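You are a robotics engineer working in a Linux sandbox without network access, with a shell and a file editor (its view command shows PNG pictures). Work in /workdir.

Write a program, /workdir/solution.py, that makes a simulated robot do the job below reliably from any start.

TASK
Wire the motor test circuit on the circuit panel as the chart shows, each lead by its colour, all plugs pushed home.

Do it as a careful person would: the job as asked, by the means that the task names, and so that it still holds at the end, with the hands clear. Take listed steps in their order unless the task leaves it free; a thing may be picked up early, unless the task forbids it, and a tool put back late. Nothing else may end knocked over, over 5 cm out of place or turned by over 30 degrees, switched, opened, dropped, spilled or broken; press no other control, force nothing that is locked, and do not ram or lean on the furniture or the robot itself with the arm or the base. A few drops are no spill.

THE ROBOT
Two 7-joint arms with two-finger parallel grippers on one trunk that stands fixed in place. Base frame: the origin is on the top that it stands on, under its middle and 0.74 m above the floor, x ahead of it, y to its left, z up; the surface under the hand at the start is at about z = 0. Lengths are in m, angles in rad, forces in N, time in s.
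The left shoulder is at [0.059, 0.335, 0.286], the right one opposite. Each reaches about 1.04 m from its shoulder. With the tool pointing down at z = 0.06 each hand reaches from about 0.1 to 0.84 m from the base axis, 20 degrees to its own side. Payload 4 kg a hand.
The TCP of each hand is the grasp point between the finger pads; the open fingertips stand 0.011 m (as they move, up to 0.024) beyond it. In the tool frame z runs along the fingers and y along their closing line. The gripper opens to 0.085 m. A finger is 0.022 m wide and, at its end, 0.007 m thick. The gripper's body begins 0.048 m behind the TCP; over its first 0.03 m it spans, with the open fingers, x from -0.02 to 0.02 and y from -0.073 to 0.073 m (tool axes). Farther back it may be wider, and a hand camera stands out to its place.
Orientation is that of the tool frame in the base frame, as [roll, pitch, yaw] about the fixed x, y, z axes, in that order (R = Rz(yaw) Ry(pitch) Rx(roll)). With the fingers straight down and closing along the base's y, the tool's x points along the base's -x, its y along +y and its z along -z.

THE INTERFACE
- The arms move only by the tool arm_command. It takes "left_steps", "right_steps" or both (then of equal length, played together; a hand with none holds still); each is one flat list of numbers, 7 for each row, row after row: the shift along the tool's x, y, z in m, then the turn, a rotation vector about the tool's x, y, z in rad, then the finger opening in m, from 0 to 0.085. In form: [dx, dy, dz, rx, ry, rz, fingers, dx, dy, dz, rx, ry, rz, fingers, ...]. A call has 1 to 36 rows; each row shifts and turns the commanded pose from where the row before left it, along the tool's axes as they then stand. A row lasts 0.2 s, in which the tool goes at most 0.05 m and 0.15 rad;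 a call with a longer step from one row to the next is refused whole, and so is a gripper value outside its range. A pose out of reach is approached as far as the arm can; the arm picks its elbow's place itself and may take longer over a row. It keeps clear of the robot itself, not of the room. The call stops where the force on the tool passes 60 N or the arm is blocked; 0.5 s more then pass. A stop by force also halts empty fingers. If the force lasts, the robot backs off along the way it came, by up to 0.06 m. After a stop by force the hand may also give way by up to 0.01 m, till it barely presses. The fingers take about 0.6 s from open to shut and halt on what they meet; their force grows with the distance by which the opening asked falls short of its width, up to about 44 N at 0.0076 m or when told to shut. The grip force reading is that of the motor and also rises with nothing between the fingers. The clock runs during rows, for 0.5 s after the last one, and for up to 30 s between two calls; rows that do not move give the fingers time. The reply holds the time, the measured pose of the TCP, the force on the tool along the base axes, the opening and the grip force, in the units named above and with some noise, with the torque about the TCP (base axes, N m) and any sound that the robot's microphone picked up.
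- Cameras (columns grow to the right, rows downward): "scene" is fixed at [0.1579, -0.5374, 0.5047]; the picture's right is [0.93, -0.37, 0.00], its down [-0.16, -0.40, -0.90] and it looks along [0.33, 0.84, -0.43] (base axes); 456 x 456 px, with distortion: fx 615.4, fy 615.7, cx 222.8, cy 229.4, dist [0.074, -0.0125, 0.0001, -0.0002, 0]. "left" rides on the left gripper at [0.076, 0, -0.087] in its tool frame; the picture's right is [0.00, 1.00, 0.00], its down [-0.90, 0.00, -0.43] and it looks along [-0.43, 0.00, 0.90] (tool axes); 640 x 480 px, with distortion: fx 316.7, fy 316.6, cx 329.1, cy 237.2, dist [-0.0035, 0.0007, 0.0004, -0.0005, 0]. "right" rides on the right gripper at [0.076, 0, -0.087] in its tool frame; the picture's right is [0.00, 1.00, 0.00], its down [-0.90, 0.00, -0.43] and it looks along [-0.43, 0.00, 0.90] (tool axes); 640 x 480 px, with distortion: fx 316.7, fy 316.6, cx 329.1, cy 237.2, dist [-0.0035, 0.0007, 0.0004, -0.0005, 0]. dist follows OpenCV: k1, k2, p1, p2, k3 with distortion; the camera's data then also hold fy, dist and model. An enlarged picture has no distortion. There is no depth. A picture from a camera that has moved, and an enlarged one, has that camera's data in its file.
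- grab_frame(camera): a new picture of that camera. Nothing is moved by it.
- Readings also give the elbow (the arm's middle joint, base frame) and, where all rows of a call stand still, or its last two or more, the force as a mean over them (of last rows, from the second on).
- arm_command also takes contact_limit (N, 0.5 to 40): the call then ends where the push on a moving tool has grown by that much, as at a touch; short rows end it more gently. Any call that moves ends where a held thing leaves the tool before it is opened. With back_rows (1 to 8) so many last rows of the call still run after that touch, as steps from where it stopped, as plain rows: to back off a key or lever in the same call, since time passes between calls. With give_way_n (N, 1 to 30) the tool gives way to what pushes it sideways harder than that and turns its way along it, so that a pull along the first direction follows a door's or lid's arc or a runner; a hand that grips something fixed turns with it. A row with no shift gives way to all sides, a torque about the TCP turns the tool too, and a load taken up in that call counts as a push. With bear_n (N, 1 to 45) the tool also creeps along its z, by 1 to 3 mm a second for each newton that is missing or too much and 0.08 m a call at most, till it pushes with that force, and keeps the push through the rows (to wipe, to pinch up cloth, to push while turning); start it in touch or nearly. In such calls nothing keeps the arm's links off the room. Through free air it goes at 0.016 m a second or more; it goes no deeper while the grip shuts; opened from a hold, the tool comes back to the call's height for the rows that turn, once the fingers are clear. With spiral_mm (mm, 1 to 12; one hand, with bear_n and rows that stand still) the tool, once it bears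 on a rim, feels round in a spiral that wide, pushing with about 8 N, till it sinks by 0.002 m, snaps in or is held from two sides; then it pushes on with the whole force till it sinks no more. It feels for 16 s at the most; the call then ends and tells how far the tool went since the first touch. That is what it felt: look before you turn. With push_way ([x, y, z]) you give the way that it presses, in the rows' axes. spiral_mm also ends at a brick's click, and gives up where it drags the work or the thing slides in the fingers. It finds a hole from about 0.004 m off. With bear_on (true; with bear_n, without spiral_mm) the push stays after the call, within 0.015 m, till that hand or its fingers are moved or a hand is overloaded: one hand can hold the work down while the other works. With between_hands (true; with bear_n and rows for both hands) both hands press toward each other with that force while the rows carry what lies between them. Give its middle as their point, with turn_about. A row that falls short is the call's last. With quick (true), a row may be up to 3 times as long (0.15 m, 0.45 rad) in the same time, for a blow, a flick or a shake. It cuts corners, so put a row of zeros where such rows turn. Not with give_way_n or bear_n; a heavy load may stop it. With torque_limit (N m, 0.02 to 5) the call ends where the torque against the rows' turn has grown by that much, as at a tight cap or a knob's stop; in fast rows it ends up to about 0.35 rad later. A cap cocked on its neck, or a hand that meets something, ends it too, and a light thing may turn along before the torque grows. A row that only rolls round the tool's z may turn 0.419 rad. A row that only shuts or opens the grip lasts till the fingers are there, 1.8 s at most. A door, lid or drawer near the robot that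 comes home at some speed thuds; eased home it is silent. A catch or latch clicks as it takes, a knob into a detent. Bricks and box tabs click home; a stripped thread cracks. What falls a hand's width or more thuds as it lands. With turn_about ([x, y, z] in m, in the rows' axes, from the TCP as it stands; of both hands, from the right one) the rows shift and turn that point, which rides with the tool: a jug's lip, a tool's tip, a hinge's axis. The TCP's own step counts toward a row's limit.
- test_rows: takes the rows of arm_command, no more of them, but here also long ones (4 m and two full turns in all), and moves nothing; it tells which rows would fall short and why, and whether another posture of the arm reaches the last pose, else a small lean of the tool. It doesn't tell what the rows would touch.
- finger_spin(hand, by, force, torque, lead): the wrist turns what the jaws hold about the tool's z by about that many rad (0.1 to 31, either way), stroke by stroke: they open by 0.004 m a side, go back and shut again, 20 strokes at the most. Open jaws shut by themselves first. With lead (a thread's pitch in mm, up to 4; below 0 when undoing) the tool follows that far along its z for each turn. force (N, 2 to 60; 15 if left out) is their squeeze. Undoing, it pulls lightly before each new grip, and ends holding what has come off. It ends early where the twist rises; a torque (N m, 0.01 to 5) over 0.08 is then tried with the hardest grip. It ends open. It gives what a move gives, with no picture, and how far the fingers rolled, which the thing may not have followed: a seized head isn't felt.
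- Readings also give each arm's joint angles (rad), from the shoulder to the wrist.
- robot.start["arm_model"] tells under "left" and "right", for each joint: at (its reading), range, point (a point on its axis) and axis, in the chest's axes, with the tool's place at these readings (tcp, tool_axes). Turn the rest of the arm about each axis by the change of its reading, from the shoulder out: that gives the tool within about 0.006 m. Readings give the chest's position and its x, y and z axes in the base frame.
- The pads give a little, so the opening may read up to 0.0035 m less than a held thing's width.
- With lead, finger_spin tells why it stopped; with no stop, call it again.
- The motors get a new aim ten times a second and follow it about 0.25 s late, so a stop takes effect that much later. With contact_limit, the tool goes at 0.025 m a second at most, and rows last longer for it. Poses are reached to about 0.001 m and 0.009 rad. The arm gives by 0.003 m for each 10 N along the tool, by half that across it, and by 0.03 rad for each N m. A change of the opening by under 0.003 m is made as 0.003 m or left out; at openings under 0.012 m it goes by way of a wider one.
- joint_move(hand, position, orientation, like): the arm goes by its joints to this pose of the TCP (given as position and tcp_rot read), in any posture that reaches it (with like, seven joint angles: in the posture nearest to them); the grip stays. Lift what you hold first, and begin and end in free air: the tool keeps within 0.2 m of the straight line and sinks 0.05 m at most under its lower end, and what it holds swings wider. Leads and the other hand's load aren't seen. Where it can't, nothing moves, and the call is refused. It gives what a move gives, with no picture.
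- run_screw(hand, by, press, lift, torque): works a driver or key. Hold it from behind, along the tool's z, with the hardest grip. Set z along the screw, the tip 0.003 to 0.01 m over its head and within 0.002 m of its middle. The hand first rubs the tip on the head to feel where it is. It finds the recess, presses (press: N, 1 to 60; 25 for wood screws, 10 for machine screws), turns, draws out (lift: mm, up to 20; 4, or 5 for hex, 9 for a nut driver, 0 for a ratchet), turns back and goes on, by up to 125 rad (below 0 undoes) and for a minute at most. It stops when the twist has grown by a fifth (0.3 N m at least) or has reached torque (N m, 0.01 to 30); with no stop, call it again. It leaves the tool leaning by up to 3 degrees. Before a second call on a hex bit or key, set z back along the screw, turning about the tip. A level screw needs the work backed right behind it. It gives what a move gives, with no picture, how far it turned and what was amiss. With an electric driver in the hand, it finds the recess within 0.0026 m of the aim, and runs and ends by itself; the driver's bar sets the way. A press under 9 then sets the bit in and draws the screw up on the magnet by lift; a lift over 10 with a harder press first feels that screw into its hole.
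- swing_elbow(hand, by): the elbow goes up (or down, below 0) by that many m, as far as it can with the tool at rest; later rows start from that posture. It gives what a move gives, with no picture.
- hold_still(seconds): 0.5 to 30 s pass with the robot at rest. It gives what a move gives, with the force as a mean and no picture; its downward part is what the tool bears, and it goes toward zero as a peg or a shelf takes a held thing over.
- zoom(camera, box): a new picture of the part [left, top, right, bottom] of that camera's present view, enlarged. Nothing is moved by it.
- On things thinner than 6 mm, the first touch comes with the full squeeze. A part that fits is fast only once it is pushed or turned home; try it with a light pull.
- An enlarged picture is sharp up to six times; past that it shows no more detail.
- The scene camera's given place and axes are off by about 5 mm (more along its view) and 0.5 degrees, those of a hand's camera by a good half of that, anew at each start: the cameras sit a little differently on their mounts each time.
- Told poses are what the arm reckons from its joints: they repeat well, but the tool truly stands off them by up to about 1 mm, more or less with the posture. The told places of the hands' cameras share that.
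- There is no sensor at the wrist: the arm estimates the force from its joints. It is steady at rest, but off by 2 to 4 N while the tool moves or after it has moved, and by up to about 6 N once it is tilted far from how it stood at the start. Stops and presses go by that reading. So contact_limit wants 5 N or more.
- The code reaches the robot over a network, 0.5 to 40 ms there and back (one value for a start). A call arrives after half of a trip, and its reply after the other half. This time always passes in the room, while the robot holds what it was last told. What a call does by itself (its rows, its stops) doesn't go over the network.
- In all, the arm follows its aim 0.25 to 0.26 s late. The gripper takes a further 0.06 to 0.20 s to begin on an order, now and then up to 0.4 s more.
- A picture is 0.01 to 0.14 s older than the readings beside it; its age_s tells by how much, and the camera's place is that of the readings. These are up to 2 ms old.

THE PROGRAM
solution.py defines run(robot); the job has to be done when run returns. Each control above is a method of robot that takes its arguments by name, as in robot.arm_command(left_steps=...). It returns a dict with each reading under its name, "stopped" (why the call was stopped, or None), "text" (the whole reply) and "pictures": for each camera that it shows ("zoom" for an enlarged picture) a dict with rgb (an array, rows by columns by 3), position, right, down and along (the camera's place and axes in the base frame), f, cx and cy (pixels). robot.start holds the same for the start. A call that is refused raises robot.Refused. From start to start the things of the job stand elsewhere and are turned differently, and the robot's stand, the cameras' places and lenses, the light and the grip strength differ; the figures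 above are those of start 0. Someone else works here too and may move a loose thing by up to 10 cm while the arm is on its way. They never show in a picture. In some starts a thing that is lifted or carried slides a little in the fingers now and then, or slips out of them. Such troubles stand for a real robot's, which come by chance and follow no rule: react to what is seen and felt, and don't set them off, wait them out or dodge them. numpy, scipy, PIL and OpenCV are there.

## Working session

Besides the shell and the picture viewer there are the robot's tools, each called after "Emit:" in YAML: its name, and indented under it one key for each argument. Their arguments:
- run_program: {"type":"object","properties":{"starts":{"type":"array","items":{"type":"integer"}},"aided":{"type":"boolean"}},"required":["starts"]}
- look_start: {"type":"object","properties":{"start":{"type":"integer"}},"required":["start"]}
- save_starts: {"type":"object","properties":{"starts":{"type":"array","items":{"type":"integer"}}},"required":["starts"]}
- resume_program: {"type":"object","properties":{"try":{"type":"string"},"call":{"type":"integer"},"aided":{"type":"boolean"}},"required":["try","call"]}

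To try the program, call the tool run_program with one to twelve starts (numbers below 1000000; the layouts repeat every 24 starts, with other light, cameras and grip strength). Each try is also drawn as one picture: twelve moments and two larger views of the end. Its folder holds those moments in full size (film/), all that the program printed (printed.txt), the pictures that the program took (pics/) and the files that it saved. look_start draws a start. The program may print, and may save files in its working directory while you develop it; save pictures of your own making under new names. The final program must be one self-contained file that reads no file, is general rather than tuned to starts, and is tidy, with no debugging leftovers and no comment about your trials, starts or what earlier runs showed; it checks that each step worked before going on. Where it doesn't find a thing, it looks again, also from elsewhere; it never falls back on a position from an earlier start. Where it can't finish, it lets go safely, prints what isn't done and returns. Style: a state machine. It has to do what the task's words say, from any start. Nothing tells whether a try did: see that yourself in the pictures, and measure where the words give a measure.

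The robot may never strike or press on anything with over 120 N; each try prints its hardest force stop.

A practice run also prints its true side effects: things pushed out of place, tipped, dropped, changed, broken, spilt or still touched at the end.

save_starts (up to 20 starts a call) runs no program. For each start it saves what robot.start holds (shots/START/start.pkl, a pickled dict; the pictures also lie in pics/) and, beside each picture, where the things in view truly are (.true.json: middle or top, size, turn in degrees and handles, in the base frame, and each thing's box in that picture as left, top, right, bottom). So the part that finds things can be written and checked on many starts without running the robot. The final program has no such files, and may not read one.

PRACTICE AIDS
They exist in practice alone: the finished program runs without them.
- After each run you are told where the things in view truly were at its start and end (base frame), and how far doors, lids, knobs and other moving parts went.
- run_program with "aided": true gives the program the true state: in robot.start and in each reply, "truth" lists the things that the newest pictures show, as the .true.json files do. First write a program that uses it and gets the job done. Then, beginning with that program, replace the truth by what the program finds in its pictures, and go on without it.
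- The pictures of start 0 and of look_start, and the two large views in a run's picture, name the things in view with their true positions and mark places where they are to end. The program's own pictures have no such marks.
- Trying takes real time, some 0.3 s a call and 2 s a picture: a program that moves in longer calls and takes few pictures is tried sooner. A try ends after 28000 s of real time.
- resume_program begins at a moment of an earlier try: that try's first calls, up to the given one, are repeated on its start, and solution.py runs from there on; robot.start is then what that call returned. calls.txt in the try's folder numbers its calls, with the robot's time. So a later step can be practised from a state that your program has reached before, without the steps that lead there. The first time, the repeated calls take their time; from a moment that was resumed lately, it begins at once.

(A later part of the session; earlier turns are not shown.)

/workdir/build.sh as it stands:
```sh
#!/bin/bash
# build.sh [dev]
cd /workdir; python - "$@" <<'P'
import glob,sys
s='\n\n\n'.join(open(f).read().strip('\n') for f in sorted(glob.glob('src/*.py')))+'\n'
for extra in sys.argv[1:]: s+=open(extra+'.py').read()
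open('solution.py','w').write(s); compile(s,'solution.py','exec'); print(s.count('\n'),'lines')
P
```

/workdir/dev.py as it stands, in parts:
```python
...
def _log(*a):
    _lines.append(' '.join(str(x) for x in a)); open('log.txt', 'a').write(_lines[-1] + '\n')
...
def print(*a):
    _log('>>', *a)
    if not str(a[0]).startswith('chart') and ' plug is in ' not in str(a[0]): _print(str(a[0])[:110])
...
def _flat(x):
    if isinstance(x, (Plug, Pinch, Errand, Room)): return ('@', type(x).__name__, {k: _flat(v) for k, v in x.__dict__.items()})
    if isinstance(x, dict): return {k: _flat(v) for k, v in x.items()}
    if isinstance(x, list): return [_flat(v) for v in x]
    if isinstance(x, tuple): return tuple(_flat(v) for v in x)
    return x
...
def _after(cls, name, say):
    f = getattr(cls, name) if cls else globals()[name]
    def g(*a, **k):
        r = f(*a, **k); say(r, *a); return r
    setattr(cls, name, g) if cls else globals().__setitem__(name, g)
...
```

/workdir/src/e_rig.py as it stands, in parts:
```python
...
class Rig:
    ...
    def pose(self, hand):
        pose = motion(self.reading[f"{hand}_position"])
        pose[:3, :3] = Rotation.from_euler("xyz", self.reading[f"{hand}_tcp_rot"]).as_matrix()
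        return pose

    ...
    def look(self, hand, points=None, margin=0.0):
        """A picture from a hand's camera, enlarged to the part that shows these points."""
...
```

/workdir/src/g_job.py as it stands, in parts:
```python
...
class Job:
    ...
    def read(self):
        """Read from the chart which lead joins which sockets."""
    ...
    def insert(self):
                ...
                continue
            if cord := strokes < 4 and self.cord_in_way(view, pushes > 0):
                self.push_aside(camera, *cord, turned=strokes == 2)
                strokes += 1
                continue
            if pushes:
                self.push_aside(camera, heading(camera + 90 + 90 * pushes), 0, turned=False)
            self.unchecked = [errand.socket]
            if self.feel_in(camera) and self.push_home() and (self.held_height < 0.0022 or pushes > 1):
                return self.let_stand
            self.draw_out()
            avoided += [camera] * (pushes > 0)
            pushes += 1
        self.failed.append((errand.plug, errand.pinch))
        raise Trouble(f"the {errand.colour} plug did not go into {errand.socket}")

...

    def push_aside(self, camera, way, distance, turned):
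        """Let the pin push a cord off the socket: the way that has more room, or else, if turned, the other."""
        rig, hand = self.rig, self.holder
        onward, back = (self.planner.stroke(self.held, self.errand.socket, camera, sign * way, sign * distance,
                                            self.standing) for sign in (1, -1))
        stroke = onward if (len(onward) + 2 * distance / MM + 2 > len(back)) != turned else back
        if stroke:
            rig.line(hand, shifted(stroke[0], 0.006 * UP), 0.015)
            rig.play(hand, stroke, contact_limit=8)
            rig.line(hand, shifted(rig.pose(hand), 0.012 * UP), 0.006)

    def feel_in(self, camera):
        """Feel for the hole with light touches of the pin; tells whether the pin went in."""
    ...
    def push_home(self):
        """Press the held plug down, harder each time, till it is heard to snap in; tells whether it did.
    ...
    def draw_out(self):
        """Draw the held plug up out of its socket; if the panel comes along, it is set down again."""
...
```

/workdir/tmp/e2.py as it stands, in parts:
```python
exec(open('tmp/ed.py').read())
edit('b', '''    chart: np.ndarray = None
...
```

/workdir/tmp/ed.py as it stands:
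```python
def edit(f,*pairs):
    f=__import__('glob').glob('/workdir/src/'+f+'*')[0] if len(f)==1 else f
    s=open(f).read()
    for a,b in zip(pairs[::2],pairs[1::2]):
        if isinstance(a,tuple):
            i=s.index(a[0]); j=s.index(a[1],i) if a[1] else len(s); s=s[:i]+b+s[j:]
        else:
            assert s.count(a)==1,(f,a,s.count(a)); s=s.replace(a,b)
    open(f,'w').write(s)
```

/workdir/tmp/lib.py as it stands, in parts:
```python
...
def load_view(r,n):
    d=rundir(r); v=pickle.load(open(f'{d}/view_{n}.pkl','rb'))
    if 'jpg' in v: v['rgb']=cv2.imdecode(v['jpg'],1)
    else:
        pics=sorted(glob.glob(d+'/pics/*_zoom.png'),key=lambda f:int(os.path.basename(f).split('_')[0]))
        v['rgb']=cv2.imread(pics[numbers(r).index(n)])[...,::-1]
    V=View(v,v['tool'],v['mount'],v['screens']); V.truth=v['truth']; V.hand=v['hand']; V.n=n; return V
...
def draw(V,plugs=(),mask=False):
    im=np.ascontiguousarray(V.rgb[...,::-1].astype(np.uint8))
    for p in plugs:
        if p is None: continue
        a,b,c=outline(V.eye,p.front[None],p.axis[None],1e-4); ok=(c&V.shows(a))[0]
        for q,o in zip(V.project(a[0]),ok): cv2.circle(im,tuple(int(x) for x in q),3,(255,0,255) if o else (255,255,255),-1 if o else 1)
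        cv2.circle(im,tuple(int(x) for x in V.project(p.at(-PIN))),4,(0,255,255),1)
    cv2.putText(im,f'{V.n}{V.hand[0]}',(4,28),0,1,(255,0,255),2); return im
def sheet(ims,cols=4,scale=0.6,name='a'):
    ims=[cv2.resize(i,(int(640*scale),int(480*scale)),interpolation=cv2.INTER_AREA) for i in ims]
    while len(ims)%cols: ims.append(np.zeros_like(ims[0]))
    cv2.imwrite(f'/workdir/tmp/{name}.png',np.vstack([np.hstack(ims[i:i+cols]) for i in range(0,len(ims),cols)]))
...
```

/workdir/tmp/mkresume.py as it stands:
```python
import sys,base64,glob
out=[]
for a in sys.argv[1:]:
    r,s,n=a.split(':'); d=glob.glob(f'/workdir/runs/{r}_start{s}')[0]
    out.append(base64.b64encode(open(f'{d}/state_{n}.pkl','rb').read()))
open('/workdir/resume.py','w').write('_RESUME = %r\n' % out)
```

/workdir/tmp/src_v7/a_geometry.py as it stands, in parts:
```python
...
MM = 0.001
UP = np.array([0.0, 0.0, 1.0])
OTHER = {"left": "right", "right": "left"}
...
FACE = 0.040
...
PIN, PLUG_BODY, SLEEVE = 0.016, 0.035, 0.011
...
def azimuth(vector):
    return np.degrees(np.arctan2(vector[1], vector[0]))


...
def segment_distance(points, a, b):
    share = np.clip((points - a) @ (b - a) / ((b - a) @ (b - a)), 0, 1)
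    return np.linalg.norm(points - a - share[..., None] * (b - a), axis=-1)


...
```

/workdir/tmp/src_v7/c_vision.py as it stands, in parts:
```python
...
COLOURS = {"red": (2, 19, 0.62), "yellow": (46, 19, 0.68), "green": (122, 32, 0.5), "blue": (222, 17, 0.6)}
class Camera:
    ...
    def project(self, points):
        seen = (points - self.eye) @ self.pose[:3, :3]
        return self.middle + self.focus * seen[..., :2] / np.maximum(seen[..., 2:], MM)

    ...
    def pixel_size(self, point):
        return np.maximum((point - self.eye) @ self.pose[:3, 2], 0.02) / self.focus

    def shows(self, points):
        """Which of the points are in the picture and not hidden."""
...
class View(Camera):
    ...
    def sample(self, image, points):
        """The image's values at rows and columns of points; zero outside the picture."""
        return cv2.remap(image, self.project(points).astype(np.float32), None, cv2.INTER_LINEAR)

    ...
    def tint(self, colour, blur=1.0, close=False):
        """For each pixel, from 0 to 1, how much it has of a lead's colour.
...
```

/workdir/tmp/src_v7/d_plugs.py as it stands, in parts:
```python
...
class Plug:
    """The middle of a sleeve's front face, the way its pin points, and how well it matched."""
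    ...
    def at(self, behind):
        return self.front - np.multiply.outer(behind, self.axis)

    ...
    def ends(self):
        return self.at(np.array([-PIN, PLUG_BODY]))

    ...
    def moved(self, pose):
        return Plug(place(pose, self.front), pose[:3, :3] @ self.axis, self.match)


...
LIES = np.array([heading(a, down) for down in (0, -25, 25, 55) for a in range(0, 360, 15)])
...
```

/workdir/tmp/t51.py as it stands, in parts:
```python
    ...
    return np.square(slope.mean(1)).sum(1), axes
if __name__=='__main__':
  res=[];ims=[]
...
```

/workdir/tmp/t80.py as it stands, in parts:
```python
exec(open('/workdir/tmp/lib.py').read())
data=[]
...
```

```bash
cd /workdir; cat src/d_plugs.py
```

```text
# ---------------------------------------------------------------- finding plugs

@dataclass
class Plug:
    """The middle of a sleeve's front face, the way its pin points, and how well it matched."""
    front: np.ndarray
    axis: np.ndarray
    match: float = 1.0

    def at(self, behind):
        return self.front - np.multiply.outer(behind, self.axis)

    @property
    def middle(self):
        return self.at(0.011)

    @property
    def ends(self):
        return self.at(np.array([-PIN, PLUG_BODY]))

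    def offset(self, other):
        """How far the ends of two plugs are apart, at the most."""
        return np.linalg.norm(self.ends - other.ends, axis=1).max()

    def moved(self, pose):
        return Plug(place(pose, self.front), pose[:3, :3] @ self.axis, self.match)


# A plug's outline as (distance behind the front face, radius), and its front rim as cosines.
PROFILE = MM * np.array([(2, 5.5), (5, 5.5), (8, 5.5), (12, 5.5), (16, 5.5), (20, 5.5), (24, 5.0),
                         (26, 4.6), (29.5, 3.1), (32, 2.9), (35, 2.6), (39, 1.7)])
RIM = np.array([-0.75, -0.65, -0.55, 0.55, 0.65, 0.75])
ON_SLEEVE = np.r_[np.tile(PROFILE[:, 0] < 0.025, 2), np.ones(len(RIM))]


def outline(eye, fronts, axes, reach):
    """For many plugs, points by reach inside and outside their outline, and which of them count."""
    sight = unit(fronts - 0.011 * axes - eye)
    along = (axes * sight).sum(-1, keepdims=True)
    side, onward = unit(np.cross(axes, sight) + 1e-9), unit(axes - along * sight + 1e-9)
    bulge = np.cross(axes, side) * np.where(along < 0, -1, 1)
    fronts, axes, side, onward, bulge = (each[:, None] for each in (fronts, axes, side, onward, bulge))
    behind, radius = np.tile(PROFILE, (2, 1)).T
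    outward = side * np.repeat([1, -1], len(PROFILE))[:, None]
    flank = fronts - behind[:, None] * axes + radius[:, None] * outward
    rim = fronts + SLEEVE / 2 * (RIM[:, None] * side + np.sqrt(1 - RIM ** 2)[:, None] * bulge)
    flank_step = outward * np.minimum(reach, radius)[:, None]
    edge = np.concatenate([flank, rim], 1)
    step = np.concatenate([flank_step, np.broadcast_to(reach * onward, rim.shape)], 1)
    covered = np.sqrt((SLEEVE / 2) ** 2 - radius ** 2 + 1e-12) * np.abs(along)
    clear = (behind < 0.027) | ((behind - 0.023) * np.sqrt(1 - along ** 2) > covered)
    return edge - step, edge + step, np.concatenate([clear, np.ones(rim.shape[:2], bool)], 1)


class Matcher:
    """Tells how well plugs near a given one match each view, at a sharpness in metres.

    The first view is trusted; the others may be out of line with it by a slack. Where another
    lead crosses a plug, that tells neither for nor against it.
    """

    def __init__(self, views, colour, near, sharpness, whole=False):
        self.parts = []
        for view in views:
            size = view.pixel_size(near.middle).item()
            reach = max(sharpness, 1.3 * size)
            inner, _, clear = outline(view.eye, near.front[None], near.axis[None], reach)
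            if whole:
                weights = np.full(clear.shape[1], view.shows(near.at(np.array([-0.005, 0.03]))).all())
            else:
                weights = (clear & view.shows(inner))[0]
            if (weights * ON_SLEEVE).sum() > 5:
                skew = np.cross(view.eye - near.middle, views[0].eye - near.middle)
                tint = view.tint(colour, 0.55 * reach / size, close=size < 0.3 * MM)
                self.parts.append((view, tint, view.foreign(colour), reach, weights / weights.sum(),
                                   skew / (np.linalg.norm(skew) + 1e-6)))

    def __call__(self, fronts, axes, slack=0.0):
        scores = []
        for view, tint, foreign, reach, weights, skew in self.parts:
            inner, outer, _ = outline(view.eye, fronts + slack * skew, axes, reach)
            inner, outer, covered = view.sample(tint, inner), view.sample(tint, outer), view.sample(foreign, inner)
            score = inner - outer - 0.7 * ON_SLEEVE * (1 - inner)
            scores.append((score + np.minimum(1.3 * covered, 1) * (0.1 - score)) @ weights)
        return np.array(scores)


def fit_plug(views, colour, plug, stages, bias=None, flat=False):
    """The plug near the given one that matches best; its match is that of the worst view.

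    Each stage is a sharpness with a spread of place and of direction. A flat plug keeps its height.
    """
    slack = 0.0
    for sharpness, shift, turn in stages:
        matcher = Matcher(views, colour, plug, sharpness)
        if not matcher.parts:
            return Plug(plug.front, plug.axis, 0.0)
        ways = frame(plug.middle, plug.axis, UP)[:3, :3].T * [[not flat], [1], [1]]

        def unpack(x):
            axes = unit(plug.axis + x[:, 3:5] @ ways[:2])
            return plug.middle + x[:, :3] @ ways + 0.011 * axes, axes, x[:, 5:]

        def score(x):
            fronts, axes, slacks = unpack(x)
            total = matcher(fronts, axes, slacks).mean(0) - 0.02 * (slacks[:, 0] / 0.0025) ** 4
            return total + (bias(fronts, axes) if bias else 0)

        best = climb(score, [0] * 5 + [slack], [shift] * 3 + [turn] * 2 + [0.7 * MM])
        fronts, axes, slacks = unpack(best[None])
        plug, slack = Plug(fronts[0], axes[0], matcher(fronts, axes, slacks).min()), best[5]
    return plug


def refit_plug(views, colour, expected, jaw_line, lenient):
    """A held plug that should be as expected but may have slid, or None if the views don't show it.

    A poor match, or, if lenient, one view alone, can only confirm that the plug has stayed.
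    """
    def is_sure(plug):
        return plug.match > 0.55 and len(Matcher(views, colour, plug, MM).parts) == len(views)

    def has_stayed(plug, within=0.003):
        return plug.offset(expected) < within

    def bias(fronts, axes):
        slid = np.linalg.norm(fronts - expected.front, axis=1) / 0.002
        turned = np.linalg.norm(axes - expected.axis, axis=1) / 0.08
        return -0.02 * (np.log1p(slid ** 2) + np.log1p(turned ** 2)) - 10 * (axes @ jaw_line) ** 2

    first = fit_plug(views, colour, expected, STAGES, bias)
    if first.match > 0.45 and has_stayed(first):
        return first
    grip = expected.at(0.012)
    starts = (Plug(grip + 0.012 * axis, axis)
              for axis in (rotate(expected.axis, jaw_line, turn) for turn in (0, -20, 20, -40, 40)))
    fits = [fit_plug(views, colour, start, ((0.003, 0.005, 0.2), *STAGES), bias) for start in starts]
    if sure := list(filter(is_sure, [first, *fits])):
        return max(sure, key=lambda plug: plug.match)
    if first.match > 0.25 and has_stayed(first):
        return first
    if first.match > 0.12 and has_stayed(first, 0.006) and fit_plug(views[:1], colour, first, STAGES[1:]).match > 0.65:
        return first
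    for view in views if lenient else ():
        plug = fit_plug([view], colour, expected, STAGES[1:], bias)
        if plug.match > 0.45 and has_stayed(plug):
            return plug
    return None


def along_pin(view, colour, plug, jaw_line):
    """A held plug, turned between the jaws to the line of its pin; None if a view from the side shows no pin there.

    The pin is a smooth strip without a lead's colour between two straight edges.
    """
    if not view.shows(plug.at(np.array([-0.004, -0.014]))).all():
        return None
    turns, half = np.arange(-15, 16), 8
    axes = np.array([rotate(plug.axis, jaw_line, turn) for turn in turns])
    sides = unit(np.cross(axes, plug.front - view.eye))
    along, aside = np.arange(3, 14.1, 0.5)[:, None, None] * MM, np.arange(-14, 15)[:, None] * MM / 4
    points = plug.front + along * axes[:, None, None] + aside * sides[:, None, None]
    smooth = cv2.GaussianBlur(view.rgb, (0, 0), 0.2 * MM / view.pixel_size(plug.front).item())
    strips, tint = (view.sample(image, points.reshape(-1, len(aside), 3)).reshape(*points.shape[:3], -1)
                    for image in (smooth, np.maximum(view.tint(colour), view.foreign(colour))))
    lengthwise, crosswise = (np.linalg.norm(np.gradient(strips, axis=axis), axis=-1) for axis in (1, 2))
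    edge = np.tanh(np.maximum(crosswise - lengthwise, 0) / 8).mean(1)
    flaws = (1.5 * np.tanh(lengthwise / 24) + (tint[..., 0] > 0.8)).mean(1)
    scores = np.max([np.sqrt(edge[:, at - half] * edge[:, at + half]) - flaws[:, at - 6:at + 7].mean(1)
                     - 0.004 * (at - 14) ** 2 for at in range(9, 20)], axis=0) - 0.06 * np.log1p((turns / 8) ** 2)
    return Plug(plug.front, axes[scores.argmax()], plug.match) if scores.max() > 0.25 else None


def standing_height(view, colour, socket):
    """How far a plug that stands upright in a socket is from home; None if the view shows none."""
    aside = unit(np.cross(view.eye - socket, UP))
    heights, shifts = grid(np.arange(-0.002, PIN, MM / 2), np.arange(-2, 2.1, 0.5) * MM).reshape(-1, 3).T[:2]
    matcher = Matcher([view], colour, Plug(socket + MM * UP, -UP), MM)
    if not matcher.parts:
        return None
    fronts = socket + np.outer(heights, UP) + np.outer(shifts, aside)
    scores = matcher(fronts, np.tile(-UP, (len(fronts), 1)))[0] - 10 * np.abs(heights)
    return heights[scores.argmax()] if scores.max() > 0.3 else None


def cord_across(views, socket):
    """The level way and the distance from a socket to a cord that lies across it in all these views, or None."""
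    ways, distances = np.repeat(LIES[:24], 8, axis=0), np.tile(np.arange(8) * MM, 24)
    beside = np.multiply.outer(MM * np.r_[-13:-8, 9:14], np.cross(ways, UP))
    points = socket + 0.002 * UP + distances[:, None] * ways + beside
    scores = np.min([[view.sample(view.tint(colour), points).reshape(2, 5, -1).mean(1).min(0) for colour in COLOURS]
                     for view in views], axis=0).max(0)
    return (ways[scores.argmax()], distances[scores.argmax()]) if scores.max() > 0.45 else None


def free_side(view, plug):
    """The level way from a plug away from another that lies against it, or None if none does."""
    aside = unit(np.cross(plug.axis, UP))
    tint = np.max([view.tint(colour) for colour in COLOURS], axis=0)
    strips = [plug.at(np.arange(-8, 23, 2) * MM)[:, None] + np.outer(sign * np.arange(8, 19) * MM, aside)
              for sign in (1, -1)]
    covered = [(view.sample(tint, strip).mean(1) > 0.62).mean() for strip in strips]
    return aside * np.sign(covered[1] - covered[0]) if max(covered) > 0.3 else None


def lifts(room, fronts, axes):
    """How far the front and the back of a sleeve, and the tip of the pin, are off the ground."""
    lift = room.ground_distance(np.stack([fronts, fronts - 0.022 * axes, fronts + (PIN - 0.002) * axes]))
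    lift[:2] -= SLEEVE / 2 * np.sqrt(1 - np.minimum(axes[:, 2] ** 2, 1))
    lift[2] -= 0.002
    return lift


def resting(room):
    """A bias toward plugs that lie on the table or the panel, and against those sunk into them."""
    def bias(fronts, axes):
        lift = lifts(room, fronts, axes)
        return (-0.02 * np.tanh(np.abs(lift[:2]) / 0.005)).sum(0) + 20 * np.minimum(lift + MM, 0).sum(0)
    return bias


def settled(plug, view, colour, room):
    """A plug that all but lies flat, set flat; any other, kept out of the ground."""
    lift = lifts(room, plug.front[None], plug.axis[None])[:, 0]
    sight = unit(view.eye - plug.middle)
    for ground in (0, FACE):
        height = ground + SLEEVE / 2 - plug.middle[2]
        if np.abs(lift[:2]).max() < 0.003 and abs(plug.axis[2]) < 0.14 and abs(height) < 0.003:
            axis = across(plug.axis, UP)
            flat = Plug(plug.middle + height * sight / sight[2] + 0.011 * axis, axis)
            flat = fit_plug([view], colour, flat, STAGES[1:], flat=True)
            return Plug(flat.front, flat.axis, plug.match)
    return Plug(plug.front - min(lift.min(), 0) * sight, plug.axis, plug.match)


def blobs(view, colour):
    """The pixels of patches of a colour that are too thick for a cord."""
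    points = grid(np.arange(0.02, 0.76, 0.0015), np.arange(-0.6, 0.82, 0.0015)) + SLEEVE / 2 * UP
    size = view.pixel_size(view.at_height(view.middle, 0)).item()
    flat = view.sample(view.tint(colour, min(0.6 * MM / size, 3)), points)
    flat = cv2.GaussianBlur(cv2.erode(flat, cv2.getStructuringElement(cv2.MORPH_ELLIPSE, (5, 5))), (0, 0), 1.5)
    peaks = (flat > 0.25) & (flat >= cv2.dilate(flat, np.ones((7, 7))))
    pixels = view.project(points[peaks][np.argsort(-flat[peaks])])
    return pixels[view.shows(view.at_height(pixels, FACE + 0.006))][:24]


def in_stereo(views, plug):
    sights = [view.eye - plug.middle for view in views if view.shows(plug.at(np.array([0, 0.022]))).all()]
    return any(angle_between(a, b) > 12 for a, b in itertools.combinations(sights, 2))


LIES = np.array([heading(a, down) for down in (0, -25, 25, 55) for a in range(0, 360, 15)])
HEIGHTS = SLEEVE / 2 + np.arange(0, 0.076, 0.005)
STAGES = ((0.002, 0.003, 0.15), (0.0007, 0.001, 0.05))


def plug_at(pixel, view, views, colour, room):
    """The plug that explains a blob: one that the views agree on, else one flat on the table."""
    bias = resting(room)
    for used, heights, lies, flat in ((views, HEIGHTS, LIES, False), ([view], HEIGHTS[:1], LIES[:24], True)):
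        best = 0.0, None
        axes = np.repeat(lies, 9, axis=0)
        offsets = np.resize([(along, aside) for along in (5, 11, 17) for aside in (-4, 0, 4)], (len(axes), 2))
        offsets = MM * (offsets[:, :1] * axes + offsets[:, 1:] * unit(np.cross(axes, UP)))
        for middle in view.at_height(pixel, heights[:, None]):
            near = Plug(middle + 0.011 * heading(0), heading(0))
            others = [each for each in used if each is not view and each.shows(middle[None])[0]]
            if room.ground_distance(middle[None])[0] < 0.002 or not view.shows(middle[None])[0]:
                continue
            if not flat and all(each.sample(each.tint(colour), middle[None, None]) < 0.4 for each in others):
                continue
            matcher = Matcher(used, colour, near, 0.0025, whole=True)
            if matcher.parts:
                scores = matcher(middle + offsets, axes).mean(0) + bias(middle + offsets, axes)
                if scores.max() > best[0]:
                    best = scores.max(), Plug(middle + offsets[scores.argmax()], axes[scores.argmax()])
        if best[1]:
            plug = fit_plug(used, colour, best[1], STAGES, bias, flat)
            on_chart = plug.middle[2] > 0.015 and room.chart_distance(plug.middle[None])[0] < 0.012
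            matches = plug.match > (0.26 if plug.middle[2] < 0.012 else 0.36)
            if matches and (flat or in_stereo(views, plug)) and not on_chart:
                plug.match -= 0.2 * flat
                return settled(plug, view, colour, room)
    return None


def find_plugs(views, colour, room, known=(), near=None):
    """The loose plugs of a colour, the best match first; known ones are left out.

    With near, a plug, only those are looked for that the first view shows close to it.
    """
    found = []
    for view in views[:1] if near else views:
        for pixel in blobs(view, colour):
            if near and np.linalg.norm(view.at_height(pixel, near.middle[2]) - near.middle) > 0.025:
                continue
            if all(segment_distance(pixel, *view.project(plug.at(np.array([0, 0.03]))))
                   > 0.005 / view.pixel_size(plug.middle) for plug in [*known, *found]):
                found += filter(None, [plug_at(pixel, view, views, colour, room)])
    found.sort(key=lambda plug: -plug.match)
    return [plug for index, plug in enumerate(found)
            if all(np.linalg.norm(plug.middle - other.middle) > 0.009 for other in [*known, *found[:index]])]


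def find_again(views, colour, room, known, seen):
    """A plug that was seen before, measured anew with the first view, a close one; or None."""
    plug = max((fit_plug(views, colour, seen, stages, resting(room))
                for stages in (STAGES, ((0.003, 0.005, 0.3), *STAGES), ((0.003, 0.005, 0.8), *STAGES))),
               key=lambda each: each.match)
    if plug.match > 0.3 and np.linalg.norm(plug.middle - seen.middle) < 0.012:
        return settled(plug, views[0], colour, room)
    return min(find_plugs(views, colour, room, known, seen), default=None,
               key=lambda each: np.linalg.norm(each.ends - seen.ends))
```

```bash
cd /workdir; sed -n 1,135p src/c_vision.py; grep -n "def stroke" -A22 src/f_plans.py; grep -n "def camera" -A32 src/e_rig.py; cat tmp/lib.py
```

```text
# ---------------------------------------------------------------- pictures

# Hue, half the range of hue, and saturation of each lead.
COLOURS = {"red": (2, 19, 0.62), "yellow": (46, 19, 0.68), "green": (122, 32, 0.5), "blue": (222, 17, 0.6)}


class Camera:
    """A camera at one place, and the boxes that hide things from it."""

    def __init__(self, pose, screens, focus=317.0, middle=(329, 237), size=(640, 480)):
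        self.pose, self.screens = pose, screens
        self.focus, self.middle, self.size = focus, np.array(middle), np.array(size)

    @property
    def eye(self):
        return self.pose[:3, 3]

    def project(self, points):
        seen = (points - self.eye) @ self.pose[:3, :3]
        return self.middle + self.focus * seen[..., :2] / np.maximum(seen[..., 2:], MM)

    def at_height(self, pixels, height):
        flat = (pixels - self.middle) / self.focus
        ray = np.concatenate([flat, np.ones_like(flat[..., :1])], -1) @ self.pose[:3, :3].T
        return self.eye + ray * (height - self.eye[2]) / np.minimum(ray[..., 2:], -0.01)

    def pixel_size(self, point):
        return np.maximum((point - self.eye) @ self.pose[:3, 2], 0.02) / self.focus

    def shows(self, points):
        """Which of the points are in the picture and not hidden."""
        pixels = self.project(points)
        seen = ((pixels > 1) & (pixels < self.size - 2)).all(-1)
        for pose, boxes in self.screens:
            eye = place(inverse(pose), self.eye)
            rays = place(inverse(pose), points) - eye + 1e-9
            for low, high in boxes - eye:
                if (low > 0).any() or (high < 0).any():
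                    a, b = low / rays, high / rays
                    enter, leave = np.minimum(a, b).max(-1), np.maximum(a, b).min(-1)
                    seen &= (enter > leave) | (enter > 1) | (leave < 0)
        return seen


class View(Camera):
    """A picture from the camera that sits at mount on a tool."""

    def __init__(self, picture, tool, mount, screens):
        self.rgb, self.tool = picture["rgb"].astype(np.float32), tool
        super().__init__(tool @ mount, screens, picture["f"], (picture["cx"], picture["cy"]),
                         self.rgb.shape[1::-1])
        self.whiteness = self.rgb.min(-1)
        self.tints = {}

    def sample(self, image, points):
        """The image's values at rows and columns of points; zero outside the picture."""
        return cv2.remap(image, self.project(points).astype(np.float32), None, cv2.INTER_LINEAR)

    def in_sight(self, depth=0.2):
        """For each pixel, whether it sees as far as this depth, or down to the table."""
        pixels = np.stack(np.meshgrid(*(np.arange(2, n, 5.0) for n in self.size)), -1)
        flat = (pixels - self.middle) / self.focus
        rays = np.concatenate([flat, np.ones_like(flat[..., :1])], -1) @ self.pose[:3, :3].T
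        points = self.eye + rays * np.minimum(depth, self.eye[2] / np.maximum(-rays[..., 2:], 0.01))
        return cv2.resize(self.shows(points).astype(np.float32), tuple(self.size))

    def tint(self, colour, blur=1.0, close=False):
        """For each pixel, from 0 to 1, how much it has of a lead's colour.

        In a close view the gloss on a plug shows, so that a paler colour counts in full.
        """
        blur = round(max(blur, 0.4), 1)
        if (colour, close) not in self.tints:
            hue, width, full = COLOURS[colour]
            smooth = cv2.GaussianBlur(self.rgb, (0, 0), 1.3 if close else 0.7)
            h, s, v = cv2.split(cv2.cvtColor(smooth, cv2.COLOR_RGB2HSV))
            gate = np.exp(-np.square(np.square(((h - hue + 180) % 360 - 180) / width)))
            full *= 0.58 if close else 1
            self.tints[colour, close] = np.clip((s * v / (v + 5) - 0.12) / (full - 0.12), 0, 1) * gate
        if (colour, close, blur) not in self.tints:
            self.tints[colour, close, blur] = cv2.GaussianBlur(self.tints[colour, close], (0, 0), blur)
        return self.tints[colour, close, blur]

    def foreign(self, colour):
        """For each pixel, how much it has of the colours of the other leads."""
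        if colour not in self.tints:
            self.tints[colour] = np.max([self.tint(other) for other in COLOURS if other != colour], axis=0)
        return self.tints[colour]


def grid(xs, ys):
    x, y = np.meshgrid(xs, ys)
    return np.stack([x, y, np.zeros_like(x)], -1)


def peak(image, allowed=True):
    """The place of the highest allowed value inside an image's border, to a part of a pixel."""
    inside = np.where(allowed, image[1:-1, 1:-1], -np.inf)
    row, column = np.add(np.unravel_index(inside.argmax(), inside.shape), 1)
    parts = [np.clip((c - a) / (4 * b - 2 * a - 2 * c + 1e-6), -1, 1)
             for a, b, c in (image[row, column - 1:column + 2], image[row - 1:row + 2, column])]
    return np.array([column + parts[0], row + parts[1], 0])


# ---------------------------------------------------------------- walls, panel and chart

def find_wall(views, facings, offsets, span, least):
    """The straight foot of a wall as (normal, offset), or None.

    It lies across one of the azimuths facings, within offsets, and the least length of it has
    to be seen within span.
    """
    distances = np.arange(*offsets, 0.003)
    points = grid(distances, np.arange(*span, 0.006))
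    bare = [cv2.erode(view.in_sight(1.0), np.ones((9, 9))) - 2 * sum(view.tint(colour, 2) for colour in COLOURS)
            for view in views]
    best = 0.035, None
    for facing in facings:
        line = place(on_table(0, 0, np.radians(facing)), points)
        shade = np.log(np.vstack([view.sample(view.rgb, line) for view in views]) + 5)
        seen = np.vstack([view.sample(mask, line) for view, mask in zip(views, bare)]) > 0.6
        step, seen = shade[:, 4:] - shade[:, :-4], seen[:, 4:] & seen[:, :-4]
        usable = seen.sum(0) * 0.006 > least
        if usable.any():
            step = np.nanmedian(np.where(seen[..., None], step, np.nan)[:, usable], axis=0)
            strength = np.abs(step.mean(1)) + 4 * step.std(1)
            if strength.max() > best[0]:
                best = strength.max(), (heading(facing), distances[1:-3][usable][strength.argmax()])
    return best[1]


class Pattern:
    """The light and dark places of a flat face that is fixed to a thing on the table."""

    STEP = 0.003
179:    def stroke(self, held, socket, camera, way, distance, seated):
180-        """The poses that draw the pin that way over a socket, just clear of the face, from before a cord on."""
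181-        poses, low = [], self.upright(held, socket, PIN + 0.0014, camera)
182-        for reach in np.arange(distance - 0.0055, 0.026, 0.002):
183-            pose, pin = shifted(low, reach * way), self.room.socket(socket) + reach * way + 0.007 * UP
184-            if (self.room.ground_distance(pin[None])[0] < 0.004 or plug_clearance([pose], seated) < MM
185-                    or any(np.linalg.norm(pin - plug.front) < 0.016 for plug in seated)):
186-                break
187-            poses.append(pose)
188-        return poses
189-
190-    def meeting_frames(self, giver):
191-        """Plug frames for a handover, with x toward the taker's camera, and their costs."""
192-        edge = place(self.room.panel, (-PANEL_HALF[0], 0, 0))[1]
193-        sign = 1 if giver == "left" else -1
194-        x, y, z, turn, pitch, roll = np.array(list(itertools.product(
195-            (0.28, 0.32, 0.36, 0.40, 0.44), np.arange(-0.24, 0.121, 0.04), (0.17, 0.21),
196-            (-45, -20, 0, 20, 45), (10, 25, 40), (-45, -22, 0, 22, 45)))).T
197-        frames = np.tile(np.eye(4), (len(x), 1, 1))
198-        angles = np.column_stack([90 * sign + turn, 90 + pitch, 180 + roll])
199-        frames[:, :3, :3] = Rotation.from_euler("ZYZ", angles, degrees=True).as_matrix()
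200-        frames[:, :3, 3] = np.column_stack([x, edge + y, z])
201-        costs = (4 * np.abs(x - 0.36) + 2.5 * np.abs(y - 0.12) + 4 * (z - 0.17) + np.abs(turn) / 100
203:    def camera(self, hand):
204-        pose = self.pose(hand)
205-        return Camera(pose @ self.mount[hand], self.screens(hand, pose))
206-
207-    def look(self, hand, points=None, margin=0.0):
208-        """A picture from a hand's camera, enlarged to the part that shows these points."""
209-        box, camera = np.array([0, 0, 640, 480]), self.camera(hand)
210-        if points is not None:
211-            pixels, reach = camera.project(points), margin / camera.pixel_size(points)[:, None]
212-            low, high = np.clip([(pixels - reach).min(0), (pixels + reach).max(0)], 0, box[2:])
213-            size = box[2:] * max(((high - low) / box[2:]).max(), 1 / 6)
214-            low = np.clip((low + high - size) / 2, 0, box[2:] - size)
215-            box = np.r_[low, low + size]
216-        reply = self.robot.zoom(camera=hand, box=[int(round(edge)) for edge in box])
217-        return View(reply["pictures"]["zoom"], self.pose(hand), self.mount[hand], camera.screens)
218-
219-    def take_view(self, hand, points, sight, distance, top=None):
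220-        """Bring a hand's camera to where it shows most of the points, seen about along sight.
221-
222-        With top, a direction, the picture's top should lie that way. Tells whether it got there.
223-        """
224-        middle, stance, other = points.mean(0), self.stance(hand), self.stance(OTHER[hand])
225-        ways = frame(middle, sight, heading(0))[:3, :3]
226-        options = []
227-        for (side, off), scale, spin in itertools.product(
228-                [(0, 0), *itertools.product(range(0, 360, 60), (15, 30))], (1, 0.85, 1.2), range(0, 360, 30)):
229-            along = ways @ heading(side, off - 90)
230-            camera = frame(middle - scale * distance * along, along, ways @ heading(spin))
231-            pose = camera @ motion(turn=(-0.28, 0, 0)) @ inverse(CAMERA)
232-            way, turn = gap(stance.pose, pose)
233-            cost = off / 60 + abs(scale - 1) + way + 0.15 * turn
234-            options.append((cost + (0 if top is None else angle_between(pose[:3, 0], top) / 60), pose))
235-        costs, poses = map(np.array, zip(*options))
import pickle,sys,json,time,glob,os,re
exec('\n\n'.join(open(f).read() for f in sorted(glob.glob('/workdir/src/*.py'))))
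np.set_printoptions(precision=3,suppress=True,linewidth=200)
_d=open('/workdir/dev.py').read(); exec(_d[_d.index('def _unflat'):_d.index('def _state')])
def rundir(r): return glob.glob(f'/workdir/runs/{r.split(":")[0]}_start{r.split(":")[1]}')[0]
def numbers(r,kind='view'): return sorted(int(re.findall(r'(\d+)\.pkl',f)[0]) for f in glob.glob(rundir(r)+f'/{kind}_*.pkl'))
def load_view(r,n):
    d=rundir(r); v=pickle.load(open(f'{d}/view_{n}.pkl','rb'))
    if 'jpg' in v: v['rgb']=cv2.imdecode(v['jpg'],1)
    else:
        pics=sorted(glob.glob(d+'/pics/*_zoom.png'),key=lambda f:int(os.path.basename(f).split('_')[0]))
        v['rgb']=cv2.imread(pics[numbers(r).index(n)])[...,::-1]
    V=View(v,v['tool'],v['mount'],v['screens']); V.truth=v['truth']; V.hand=v['hand']; V.n=n; return V
def load_state(r,n): return _unflat(pickle.load(open(f'{rundir(r)}/state_{n}.pkl','rb')))
def load_job(r,n):
    s=load_state(r,n)
    class R:
        class Refused(Exception): pass
        start=dict(s['reading'],arm_model=s['model'])
    job=Job(R); job.__dict__.update(s['job']); job.rig.room=job.planner.room=job.room; job.rig.mount=s['mount']; job.rig.opening=s['opening']; return job
def draw(V,plugs=(),mask=False):
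    im=np.ascontiguousarray(V.rgb[...,::-1].astype(np.uint8))
    for p in plugs:
        if p is None: continue
        a,b,c=outline(V.eye,p.front[None],p.axis[None],1e-4); ok=(c&V.shows(a))[0]
        for q,o in zip(V.project(a[0]),ok): cv2.circle(im,tuple(int(x) for x in q),3,(255,0,255) if o else (255,255,255),-1 if o else 1)
        cv2.circle(im,tuple(int(x) for x in V.project(p.at(-PIN))),4,(0,255,255),1)
    cv2.putText(im,f'{V.n}{V.hand[0]}',(4,28),0,1,(255,0,255),2); return im
def sheet(ims,cols=4,scale=0.6,name='a'):
    ims=[cv2.resize(i,(int(640*scale),int(480*scale)),interpolation=cv2.INTER_AREA) for i in ims]
    while len(ims)%cols: ims.append(np.zeros_like(ims[0]))
    cv2.imwrite(f'/workdir/tmp/{name}.png',np.vstack([np.hstack(ims[i:i+cols]) for i in range(0,len(ims),cols)]))
def labels_of(r):
    S=numbers(r,'state'); a=[n for n in S if load_state(r,n)['state']=='calibrate'][-1]; b=min(n for n in S if n>a)
    pose=load_state(r,b)['job']['room'].panel; sights=[]
    for n in numbers(r):
        if a<n<=b:
            v=load_view(r,n); p=search_panel(v,pose)
            if p is not None: sights.append((v.hand,v,panel_collars(v,p)))
    m,p,e=calibrate(sights,pose); return photograph_labels([v for _,v,_ in sights],p)
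```

```bash
cd /workdir; grep -n "def segment_distance" -A8 src/a_geometry.py; cat dev.py; grep -n "def screens" -A14 src/e_rig.py
```

```text
128:def segment_distance(points, a, b):
129-    share = np.clip((points - a) @ (b - a) / ((b - a) @ (b - a)), 0, 1)
130-    return np.linalg.norm(points - a - share[..., None] * (b - a), axis=-1)
131-
132-
133-def box_points(boxes, spacing):
134-    """Points along the edges of the boxes."""
135-    found = []
136-    for low, high in boxes:


# ---- development only
import time as _time, pickle as _pickle
np.set_printoptions(precision=3, suppress=True, linewidth=200)
_truth = {}
def _true_plug(job, colour, plug):
    T = [t for t in _truth.get('t') or [] if t['name'] == colour + ' plug']
    if not T: return ''
    t = min(T, key=lambda t: np.linalg.norm(plug.at(0.0095) - t['centre']))
    return 'err %s tilt %.0f/%s' % (((plug.at(0.0095) - t['centre']) * 1000).round(1), np.degrees(np.arcsin(abs(plug.axis[2]))), t.get('tilt'))
class _Spy:
    def __init__(s, robot): s.r = robot; s.n = 0; s.start = robot.start; s.Refused = robot.Refused
    def __getattr__(s, k):
        f = getattr(s.r, k)
        def g(**kw):
            s.n += 1; r = f(**kw)
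            if r.get('truth') is not None: _truth['t'] = r['truth']
            if r.get('stopped') or 'heard' in r.get('text', ''):
                t = r['text']
                if 'blocked' in (r.get('stopped') or ''): _log('  joints', r['left_joint angles'], r['right_joint angles'], r['left_elbow'], r['right_elbow'])
                _log('  #%d %s: %s %s' % (s.n, k, (r.get('stopped') or '')[:60], [l[:70] for l in t.split('\n') if 'heard' in l or 'since' in l]))
            return r
        return g
_lines = []
def _log(*a):
    _lines.append(' '.join(str(x) for x in a)); open('log.txt', 'a').write(_lines[-1] + '\n')
_print = print
def print(*a):
    _log('>>', *a)
    if not str(a[0]).startswith('chart') and ' plug is in ' not in str(a[0]): _print(str(a[0])[:110])
def _wrap(name):
    f = getattr(Job, name)
    def g(self, *a):
        rig = self.rig; t0 = _time.process_time()
        _log('%s #%d t=%.0f' % (name.upper(), rig.robot.n, rig.reading['t']))
        _pickle.dump(_state(self, name), open('state_%d.pkl' % rig.robot.n, 'wb'))
        try: return f(self, *a)
        finally:
            if name == 'approach' and self.errand:
                e = self.errand; _log('  ', e.plug.front, 'az %.0f el %.0f m %.2f' % (azimuth(e.plug.axis), np.degrees(np.arcsin(e.plug.axis[2])), e.plug.match), _true_plug(self, e.colour, e.plug))
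            if name == 'pick': _log('   w %.1f' % (rig.width(self.errand.pinch.hand) * 1000))
            if name == 'watch' and self.errand and self.errand.pinch:
                e = self.errand; _log('  ', e.colour, e.socket, e.plug.front, 'az %.0f el %.0f m %.2f' % (azimuth(e.plug.axis), np.degrees(np.arcsin(e.plug.axis[2])), e.plug.match), tuple(e.pinch.__dict__.values()), e.direct, {c[0]: len(p) for c, p in self.loose.items()})
            if _time.process_time() - t0 > 6: _log('   cpu %.0f' % (_time.process_time() - t0))
    g.__name__ = name; setattr(Job, name, g)
def _flat(x):
    if isinstance(x, (Plug, Pinch, Errand, Room)): return ('@', type(x).__name__, {k: _flat(v) for k, v in x.__dict__.items()})
    if isinstance(x, dict): return {k: _flat(v) for k, v in x.items()}
    if isinstance(x, list): return [_flat(v) for v in x]
    if isinstance(x, tuple): return tuple(_flat(v) for v in x)
    return x
def _unflat(x):
    if isinstance(x, tuple) and len(x) == 3 and isinstance(x[0], str) and x[0] == '@': return globals()[x[1]](**{k: _unflat(v) for k, v in x[2].items()})
    if isinstance(x, dict): return {k: _unflat(v) for k, v in x.items()}
    if isinstance(x, list): return [_unflat(v) for v in x]
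    if isinstance(x, tuple): return tuple(_unflat(v) for v in x)
    return x
def _state(job, name):
    rig = job.rig
    return _flat(dict(job={k: v for k, v in job.__dict__.items() if k not in ('rig', 'planner', 'views', 'survey')}, mount=rig.mount, opening=rig.opening, state=name, n=rig.robot.n, model=rig.robot.start['arm_model'], reading={k: v for k, v in rig.reading.items() if k not in ('pictures', 'truth')}))
for _n in 'survey seek_chart calibrate read watch approach pick shove hand_over insert let_stand lay_down recover inspect press unplug'.split(): _wrap(_n)
def _after(cls, name, say):
    f = getattr(cls, name) if cls else globals()[name]
    def g(*a, **k):
        r = f(*a, **k); say(r, *a); return r
    setattr(cls, name, g) if cls else globals().__setitem__(name, g)
_mh = Job.measure_held
def _measure(self, first, *a):
    b = self.held; p = _mh(self, first, *a); h = self.held
    if not p: _log('   held not seen'); return p
    _log('   held', (h.front * 1000).round(1)[::2], 'ang %.0f' % np.degrees(np.arctan2(h.axis[0], h.axis[2])), 'moved', ((h.front - b.front) * 1000).round(1)[::2], '%.0f' % angle_between(h.axis, b.axis), 'm %.2f' % p.match, 'w %.1f' % (self.rig.width(self.holder) * 1000), _true_plug(self, self.errand.colour, p)); return p
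Job.measure_held = _measure
_after(None, 'calibrate', lambda r, *a: _log('   cal rms %.3f' % (r[2] * 1000), [int(np.isfinite(p).sum() // 2) for _, _, p in a[0]]))
_after(None, 'standing_height', lambda r, v, c, *a: _log('   stands', c, r if r is None else round(r * 1000, 1)))
_after(Job, 'relocate_panel', lambda r, s, *a: _log('   panel' + '?' * (not r), (s.room.panel[:2, 3] * 1000).round(1), '%.1f' % azimuth(s.room.panel[:3, 0])))
_after(Job, 'feel_in', lambda r, s, c: _log('   feel', r, 'cam %.0f' % c))
_after(Job, 'cord_in_way', lambda r, *a: r and _log('   cord', r))
_after(Job, 'push_aside', lambda r, *a: _log('   stroke'))
_after(None, 'find_again', lambda r, v, *a: (len(v) == 2 or not r) and _log('   again', len(v), r and round(r.match, 2)))
_fi = Job.feel_in
def _feel(self, camera):
    play = Rig.play
    def play2(rig, hand, poses, **k):
        r = play(rig, hand, poses, **k)
        if k.get('contact_limit') == 7:
            d = rotate(place(rig.pose(hand), self.held.front) - self.room.socket(self.errand.socket), UP, -camera) * 1000
            _log('   probe %.1f %.1f %.1f' % tuple(d))
        return r
    Rig.play = play2
    try: return _fi(self, camera)
    finally: Rig.play = play
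Job.feel_in = _feel
_ph = Job.push_home
def _ph2(s):
    n = s.rig.robot.n; r = _ph(s)
    _log('   home', bool(r), 'n%d' % (s.rig.robot.n - n - 1), ((place(s.rig.pose(s.holder), s.held.front) - s.room.socket(s.errand.socket)) * 1000).round(1), 'F', s.rig.force(s.holder)); return r
Job.push_home = _ph2
_after(Rig, 'take_view', lambda r, s, h, *a: r or _log('   no view', h))
_unroll = Rig.unroll
def _unroll2(self, hand, **k):
    a = self.stance(hand).joints; n = self.robot.n; _unroll(self, hand, **k)
    if self.robot.n > n: _log('   unroll', hand, a.round(1), self.stance(hand).joints.round(1))
Rig.unroll = _unroll2
_after(Rig, 'make_room', lambda r, s, h, *a: _log('   make room', h))
_after(Planner, 'meeting', lambda r, s, g, *a: r and g.pose[2, 3] > 0 and s.rig.opening[g.hand] == 0 and _log('   meet', r.path[-1][:3, 3], tuple(r.takeover.__dict__.values())))
_play = Rig.play
_ins = Planner.insertion
def _ins2(self, stance, held, socket, seated, other, leash, tried=None):
    r = _ins(self, stance, held, socket, seated, other, leash, tried or ())
    if r and leash and tried is not None: _log('   wind %.0f' % winding([stance.pose, *r[0]], leash[0]))
    return r
Planner.insertion = _ins2
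_after(Rig, 'attempt', lambda r, s, h, *a: r or _log('   GAVE UP', h))
_sp = Rig.sure_part
def _sp2(self, hand, poses):
    r = _sp(self, hand, poses)
    if r < len(poses): _log('   part %s%d/%d' % (hand[0], r, len(poses)))
    return r
Rig.sure_part = _sp2
def _play2(self, hand, poses, **k):
    a = self.stance(hand); o = self.stance(OTHER[hand]); r = _play(self, hand, poses, **k)
    if len(poses) > 4: _pickle.dump((self.robot.n, hand, a.joints, a.pose, np.array(poses), self.stance(hand).joints, r, o.joints), open('moves.pkl', 'ab'))
    return r
Rig.play = _play2
_look = Rig.look
def _look2(self, hand, *a):
    v = _look(self, hand, *a)
    _pickle.dump(dict(hand=hand, tool=v.tool, mount=self.mount[hand], screens=v.screens, f=v.focus, cx=v.middle[0], cy=v.middle[1], truth=_truth.get('t')), open('view_%d.pkl' % self.robot.n, 'wb')); return v
Rig.look = _look2
Job.MOST_TROUBLES = 12
_RESUME = None
def run(robot):
    spy = _Spy(robot)
    if _RESUME:
        s = min((_unflat(_pickle.loads(__import__('base64').b64decode(x))) for x in _RESUME), key=lambda s: abs(s['reading']['t'] - robot.start['t']))
        spy.start = {**s['reading'], **robot.start, 'arm_model': s['model']}; spy.n = s['n']
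    job = Job(spy)
    if _RESUME:
        job.__dict__.update(s['job']); job.rig.room = job.planner.room = job.room; job.rig.mount = s['mount']; job.rig.opening = s['opening']
        job.retaken = getattr(job, 'retaken', [])
        job.survey = lambda: job.watch if s['state'] == 'watch' else getattr(job, s['state'])
    try: job.run()
    finally: _print('t=%.0f calls=%d' % (job.rig.reading['t'], job.rig.robot.n))
198:    def screens(self, hand, pose):
199-        """All that can hide a thing from a hand's camera when its tool has this pose."""
200-        other = self.stance(OTHER[hand])
201-        return [(pose, self.jaws(hand)), (other.pose, self.jaws(other.hand)), *other.screens(), *self.room.screens()]
202-
203-    def camera(self, hand):
204-        pose = self.pose(hand)
205-        return Camera(pose @ self.mount[hand], self.screens(hand, pose))
206-
207-    def look(self, hand, points=None, margin=0.0):
208-        """A picture from a hand's camera, enlarged to the part that shows these points."""
209-        box, camera = np.array([0, 0, 640, 480]), self.camera(hand)
210-        if points is not None:
211-            pixels, reach = camera.project(points), margin / camera.pixel_size(points)[:, None]
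212-            low, high = np.clip([(pixels - reach).min(0), (pixels + reach).max(0)], 0, box[2:])
```

```bash
cd /workdir; export OMP_NUM_THREADS=1 OPENBLAS_NUM_THREADS=1; cp -r src tmp/src_v8; cat > tmp/e1.py <<'E'
exec(open('tmp/ed.py').read())
edit('d', '''def free_side(view, plug):''', '''def cord_at_pin(views, plug):
    """The level way and the distance from an upright plug's pin to a cord under its sleeve, or None.

    Arcs of many bends and slopes, low over the panel, are tried in all views.
    """
    turn, distance, height, bend, slope = np.array(list(itertools.product(
        range(24), (0.003, 0.0045, 0.006), np.arange(0.002, 0.009, 0.002), (-70, -35, 0, 35), (-0.4, 0, 0.4)))).T
    ways, along = LIES[turn.astype(int)], np.arange(-14, 15, 2)[:, None, None] * MM
    arcs = (plug.front * (1, 1, 0) + (distance[:, None] + bend[:, None] * along ** 2 / 2) * ways
            + along * np.cross(ways, UP) + (FACE + np.maximum(height[:, None] + slope[:, None] * along, 0.002)) * UP)
    scores = []
    for view in views:
        off_sleeve = segment_distance(view.project(arcs), *view.project(plug.at(np.array([0.001, PLUG_BODY]))))
        seen = view.shows(arcs) & (off_sleeve * view.pixel_size(plug.front) > SLEEVE / 2 + MM)
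        scores.append([(view.sample(view.tint(colour), arcs) * seen).sum(0) / np.maximum(seen.sum(0), 9)
                       for colour in COLOURS])
    scores = np.min(scores, axis=0).max(0)
    return (ways[scores.argmax()], distance[scores.argmax()]) if scores.max() > 0.8 else None


def free_side(view, plug):''')
E
python tmp/e1.py; cat > tmp/t82.py <<'E'
exec(open('/workdir/tmp/lib.py').read())
import inspect
src=open('/workdir/src/d_plugs.py').read(); src=src[src.index('def cord_at_pin'):src.index('def free_side')]
exec(src.replace('return (ways[scores.argmax()], distance[scores.argmax()]) if scores.max() > 0.8 else None','i=scores.argmax(); return scores.max(),azimuth(ways[i]),distance[i],height[i],bend[i],slope[i],arcs[:,i]').replace('cord_at_pin','cap'))
if __name__=='__main__' and len(sys.argv)==1:
    vs=[load_view('036:127',n) for n in (96,97)]
    p=Plug(np.array([0.34471,0.15125,0.0524]),-UP)
    t=time.time(); r=cap(vs,p); print(r[:6],time.time()-t)
    ims=[]
    for v in vs:
        im=draw(v,[p])
        for q in v.project(r[6]): cv2.circle(im,tuple(int(x) for x in q),3,(0,255,0),-1)
        ims.append(im)
    sheet(ims,2,0.8)
E
python tmp/t82.py
```

```text
(np.float64(0.9202291048490084), np.float64(-90.00000000000001), np.float64(0.003), np.float64(0.002), np.float64(-35.0), np.float64(0.4)) 0.48378658294677734
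```

View /workdir/tmp/a.png

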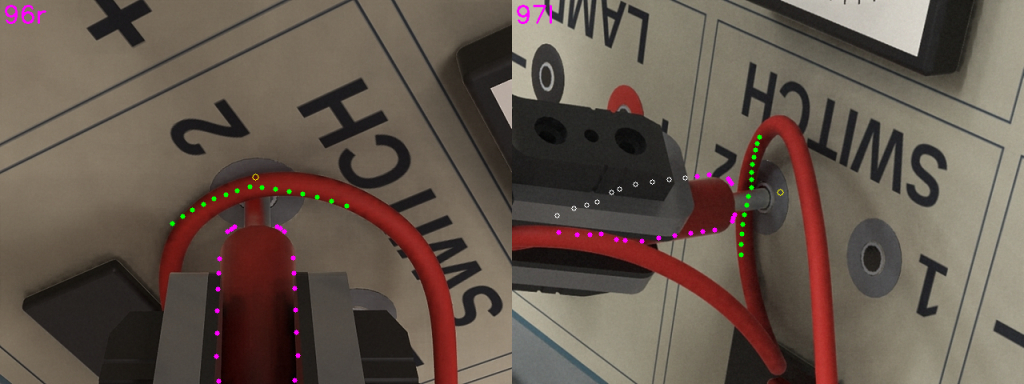

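```bash
cd /workdir; export OMP_NUM_THREADS=1 OPENBLAS_NUM_THREADS=1; cat > tmp/e1.py <<'E'
exec(open('tmp/ed.py').read())
edit('g', '''            if self.feel_in(camera) and self.push_home() and (self.held_height < 0.0022 or pushes > 1):
                return self.let_stand
            self.draw_out()
            avoided += [camera] * (pushes > 0)
            pushes += 1
''', '''            entered = self.feel_in(camera)
            cord = entered and strokes < 4 and self.cord_under_sleeve()
            if entered and not cord and self.push_home() and (self.held_height < 0.0022 or pushes > 1):
                return self.let_stand
            self.draw_out()
            avoided += [camera] * (strokes > 1 if cord else pushes > 0)
            if cord:
                self.push_aside(camera, *cord, turned=strokes == 1)
                strokes += 1
            else:
                pushes += 1
''', '''    def push_aside(self, camera, way, distance, turned):''', '''    def cord_under_sleeve(self):
        """Where a cord runs so close to the held plug's pin that the sleeve would come down on it."""
        plug = self.held.moved(self.rig.pose(self.holder))
        return cord_at_pin([self.rig.look(hand, plug.ends[:1], 0.03) for hand in OTHER], plug)

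    def push_aside(self, camera, way, distance, turned):''')
E
python tmp/e1.py
cat >> dev.py <<'E'
E
python - <<'E'
s=open('/workdir/dev.py').read()
s=s.replace("_after(Job, 'push_aside'", "_after(Job, 'cord_under_sleeve', lambda r, s, *a: (_log('   sleeve', r, '#%d' % s.rig.robot.n), _pickle.dump((s.rig.robot.n, _flat(s.held.moved(s.rig.pose(s.holder)))), open('sleeves.pkl', 'ab'))))\n_after(Job, 'push_aside'")
open('/workdir/dev.py','w').write(s)
E
python tmp/mkresume.py 034:127:95; ./build.sh dev resume
```

```text
2647 lines
```

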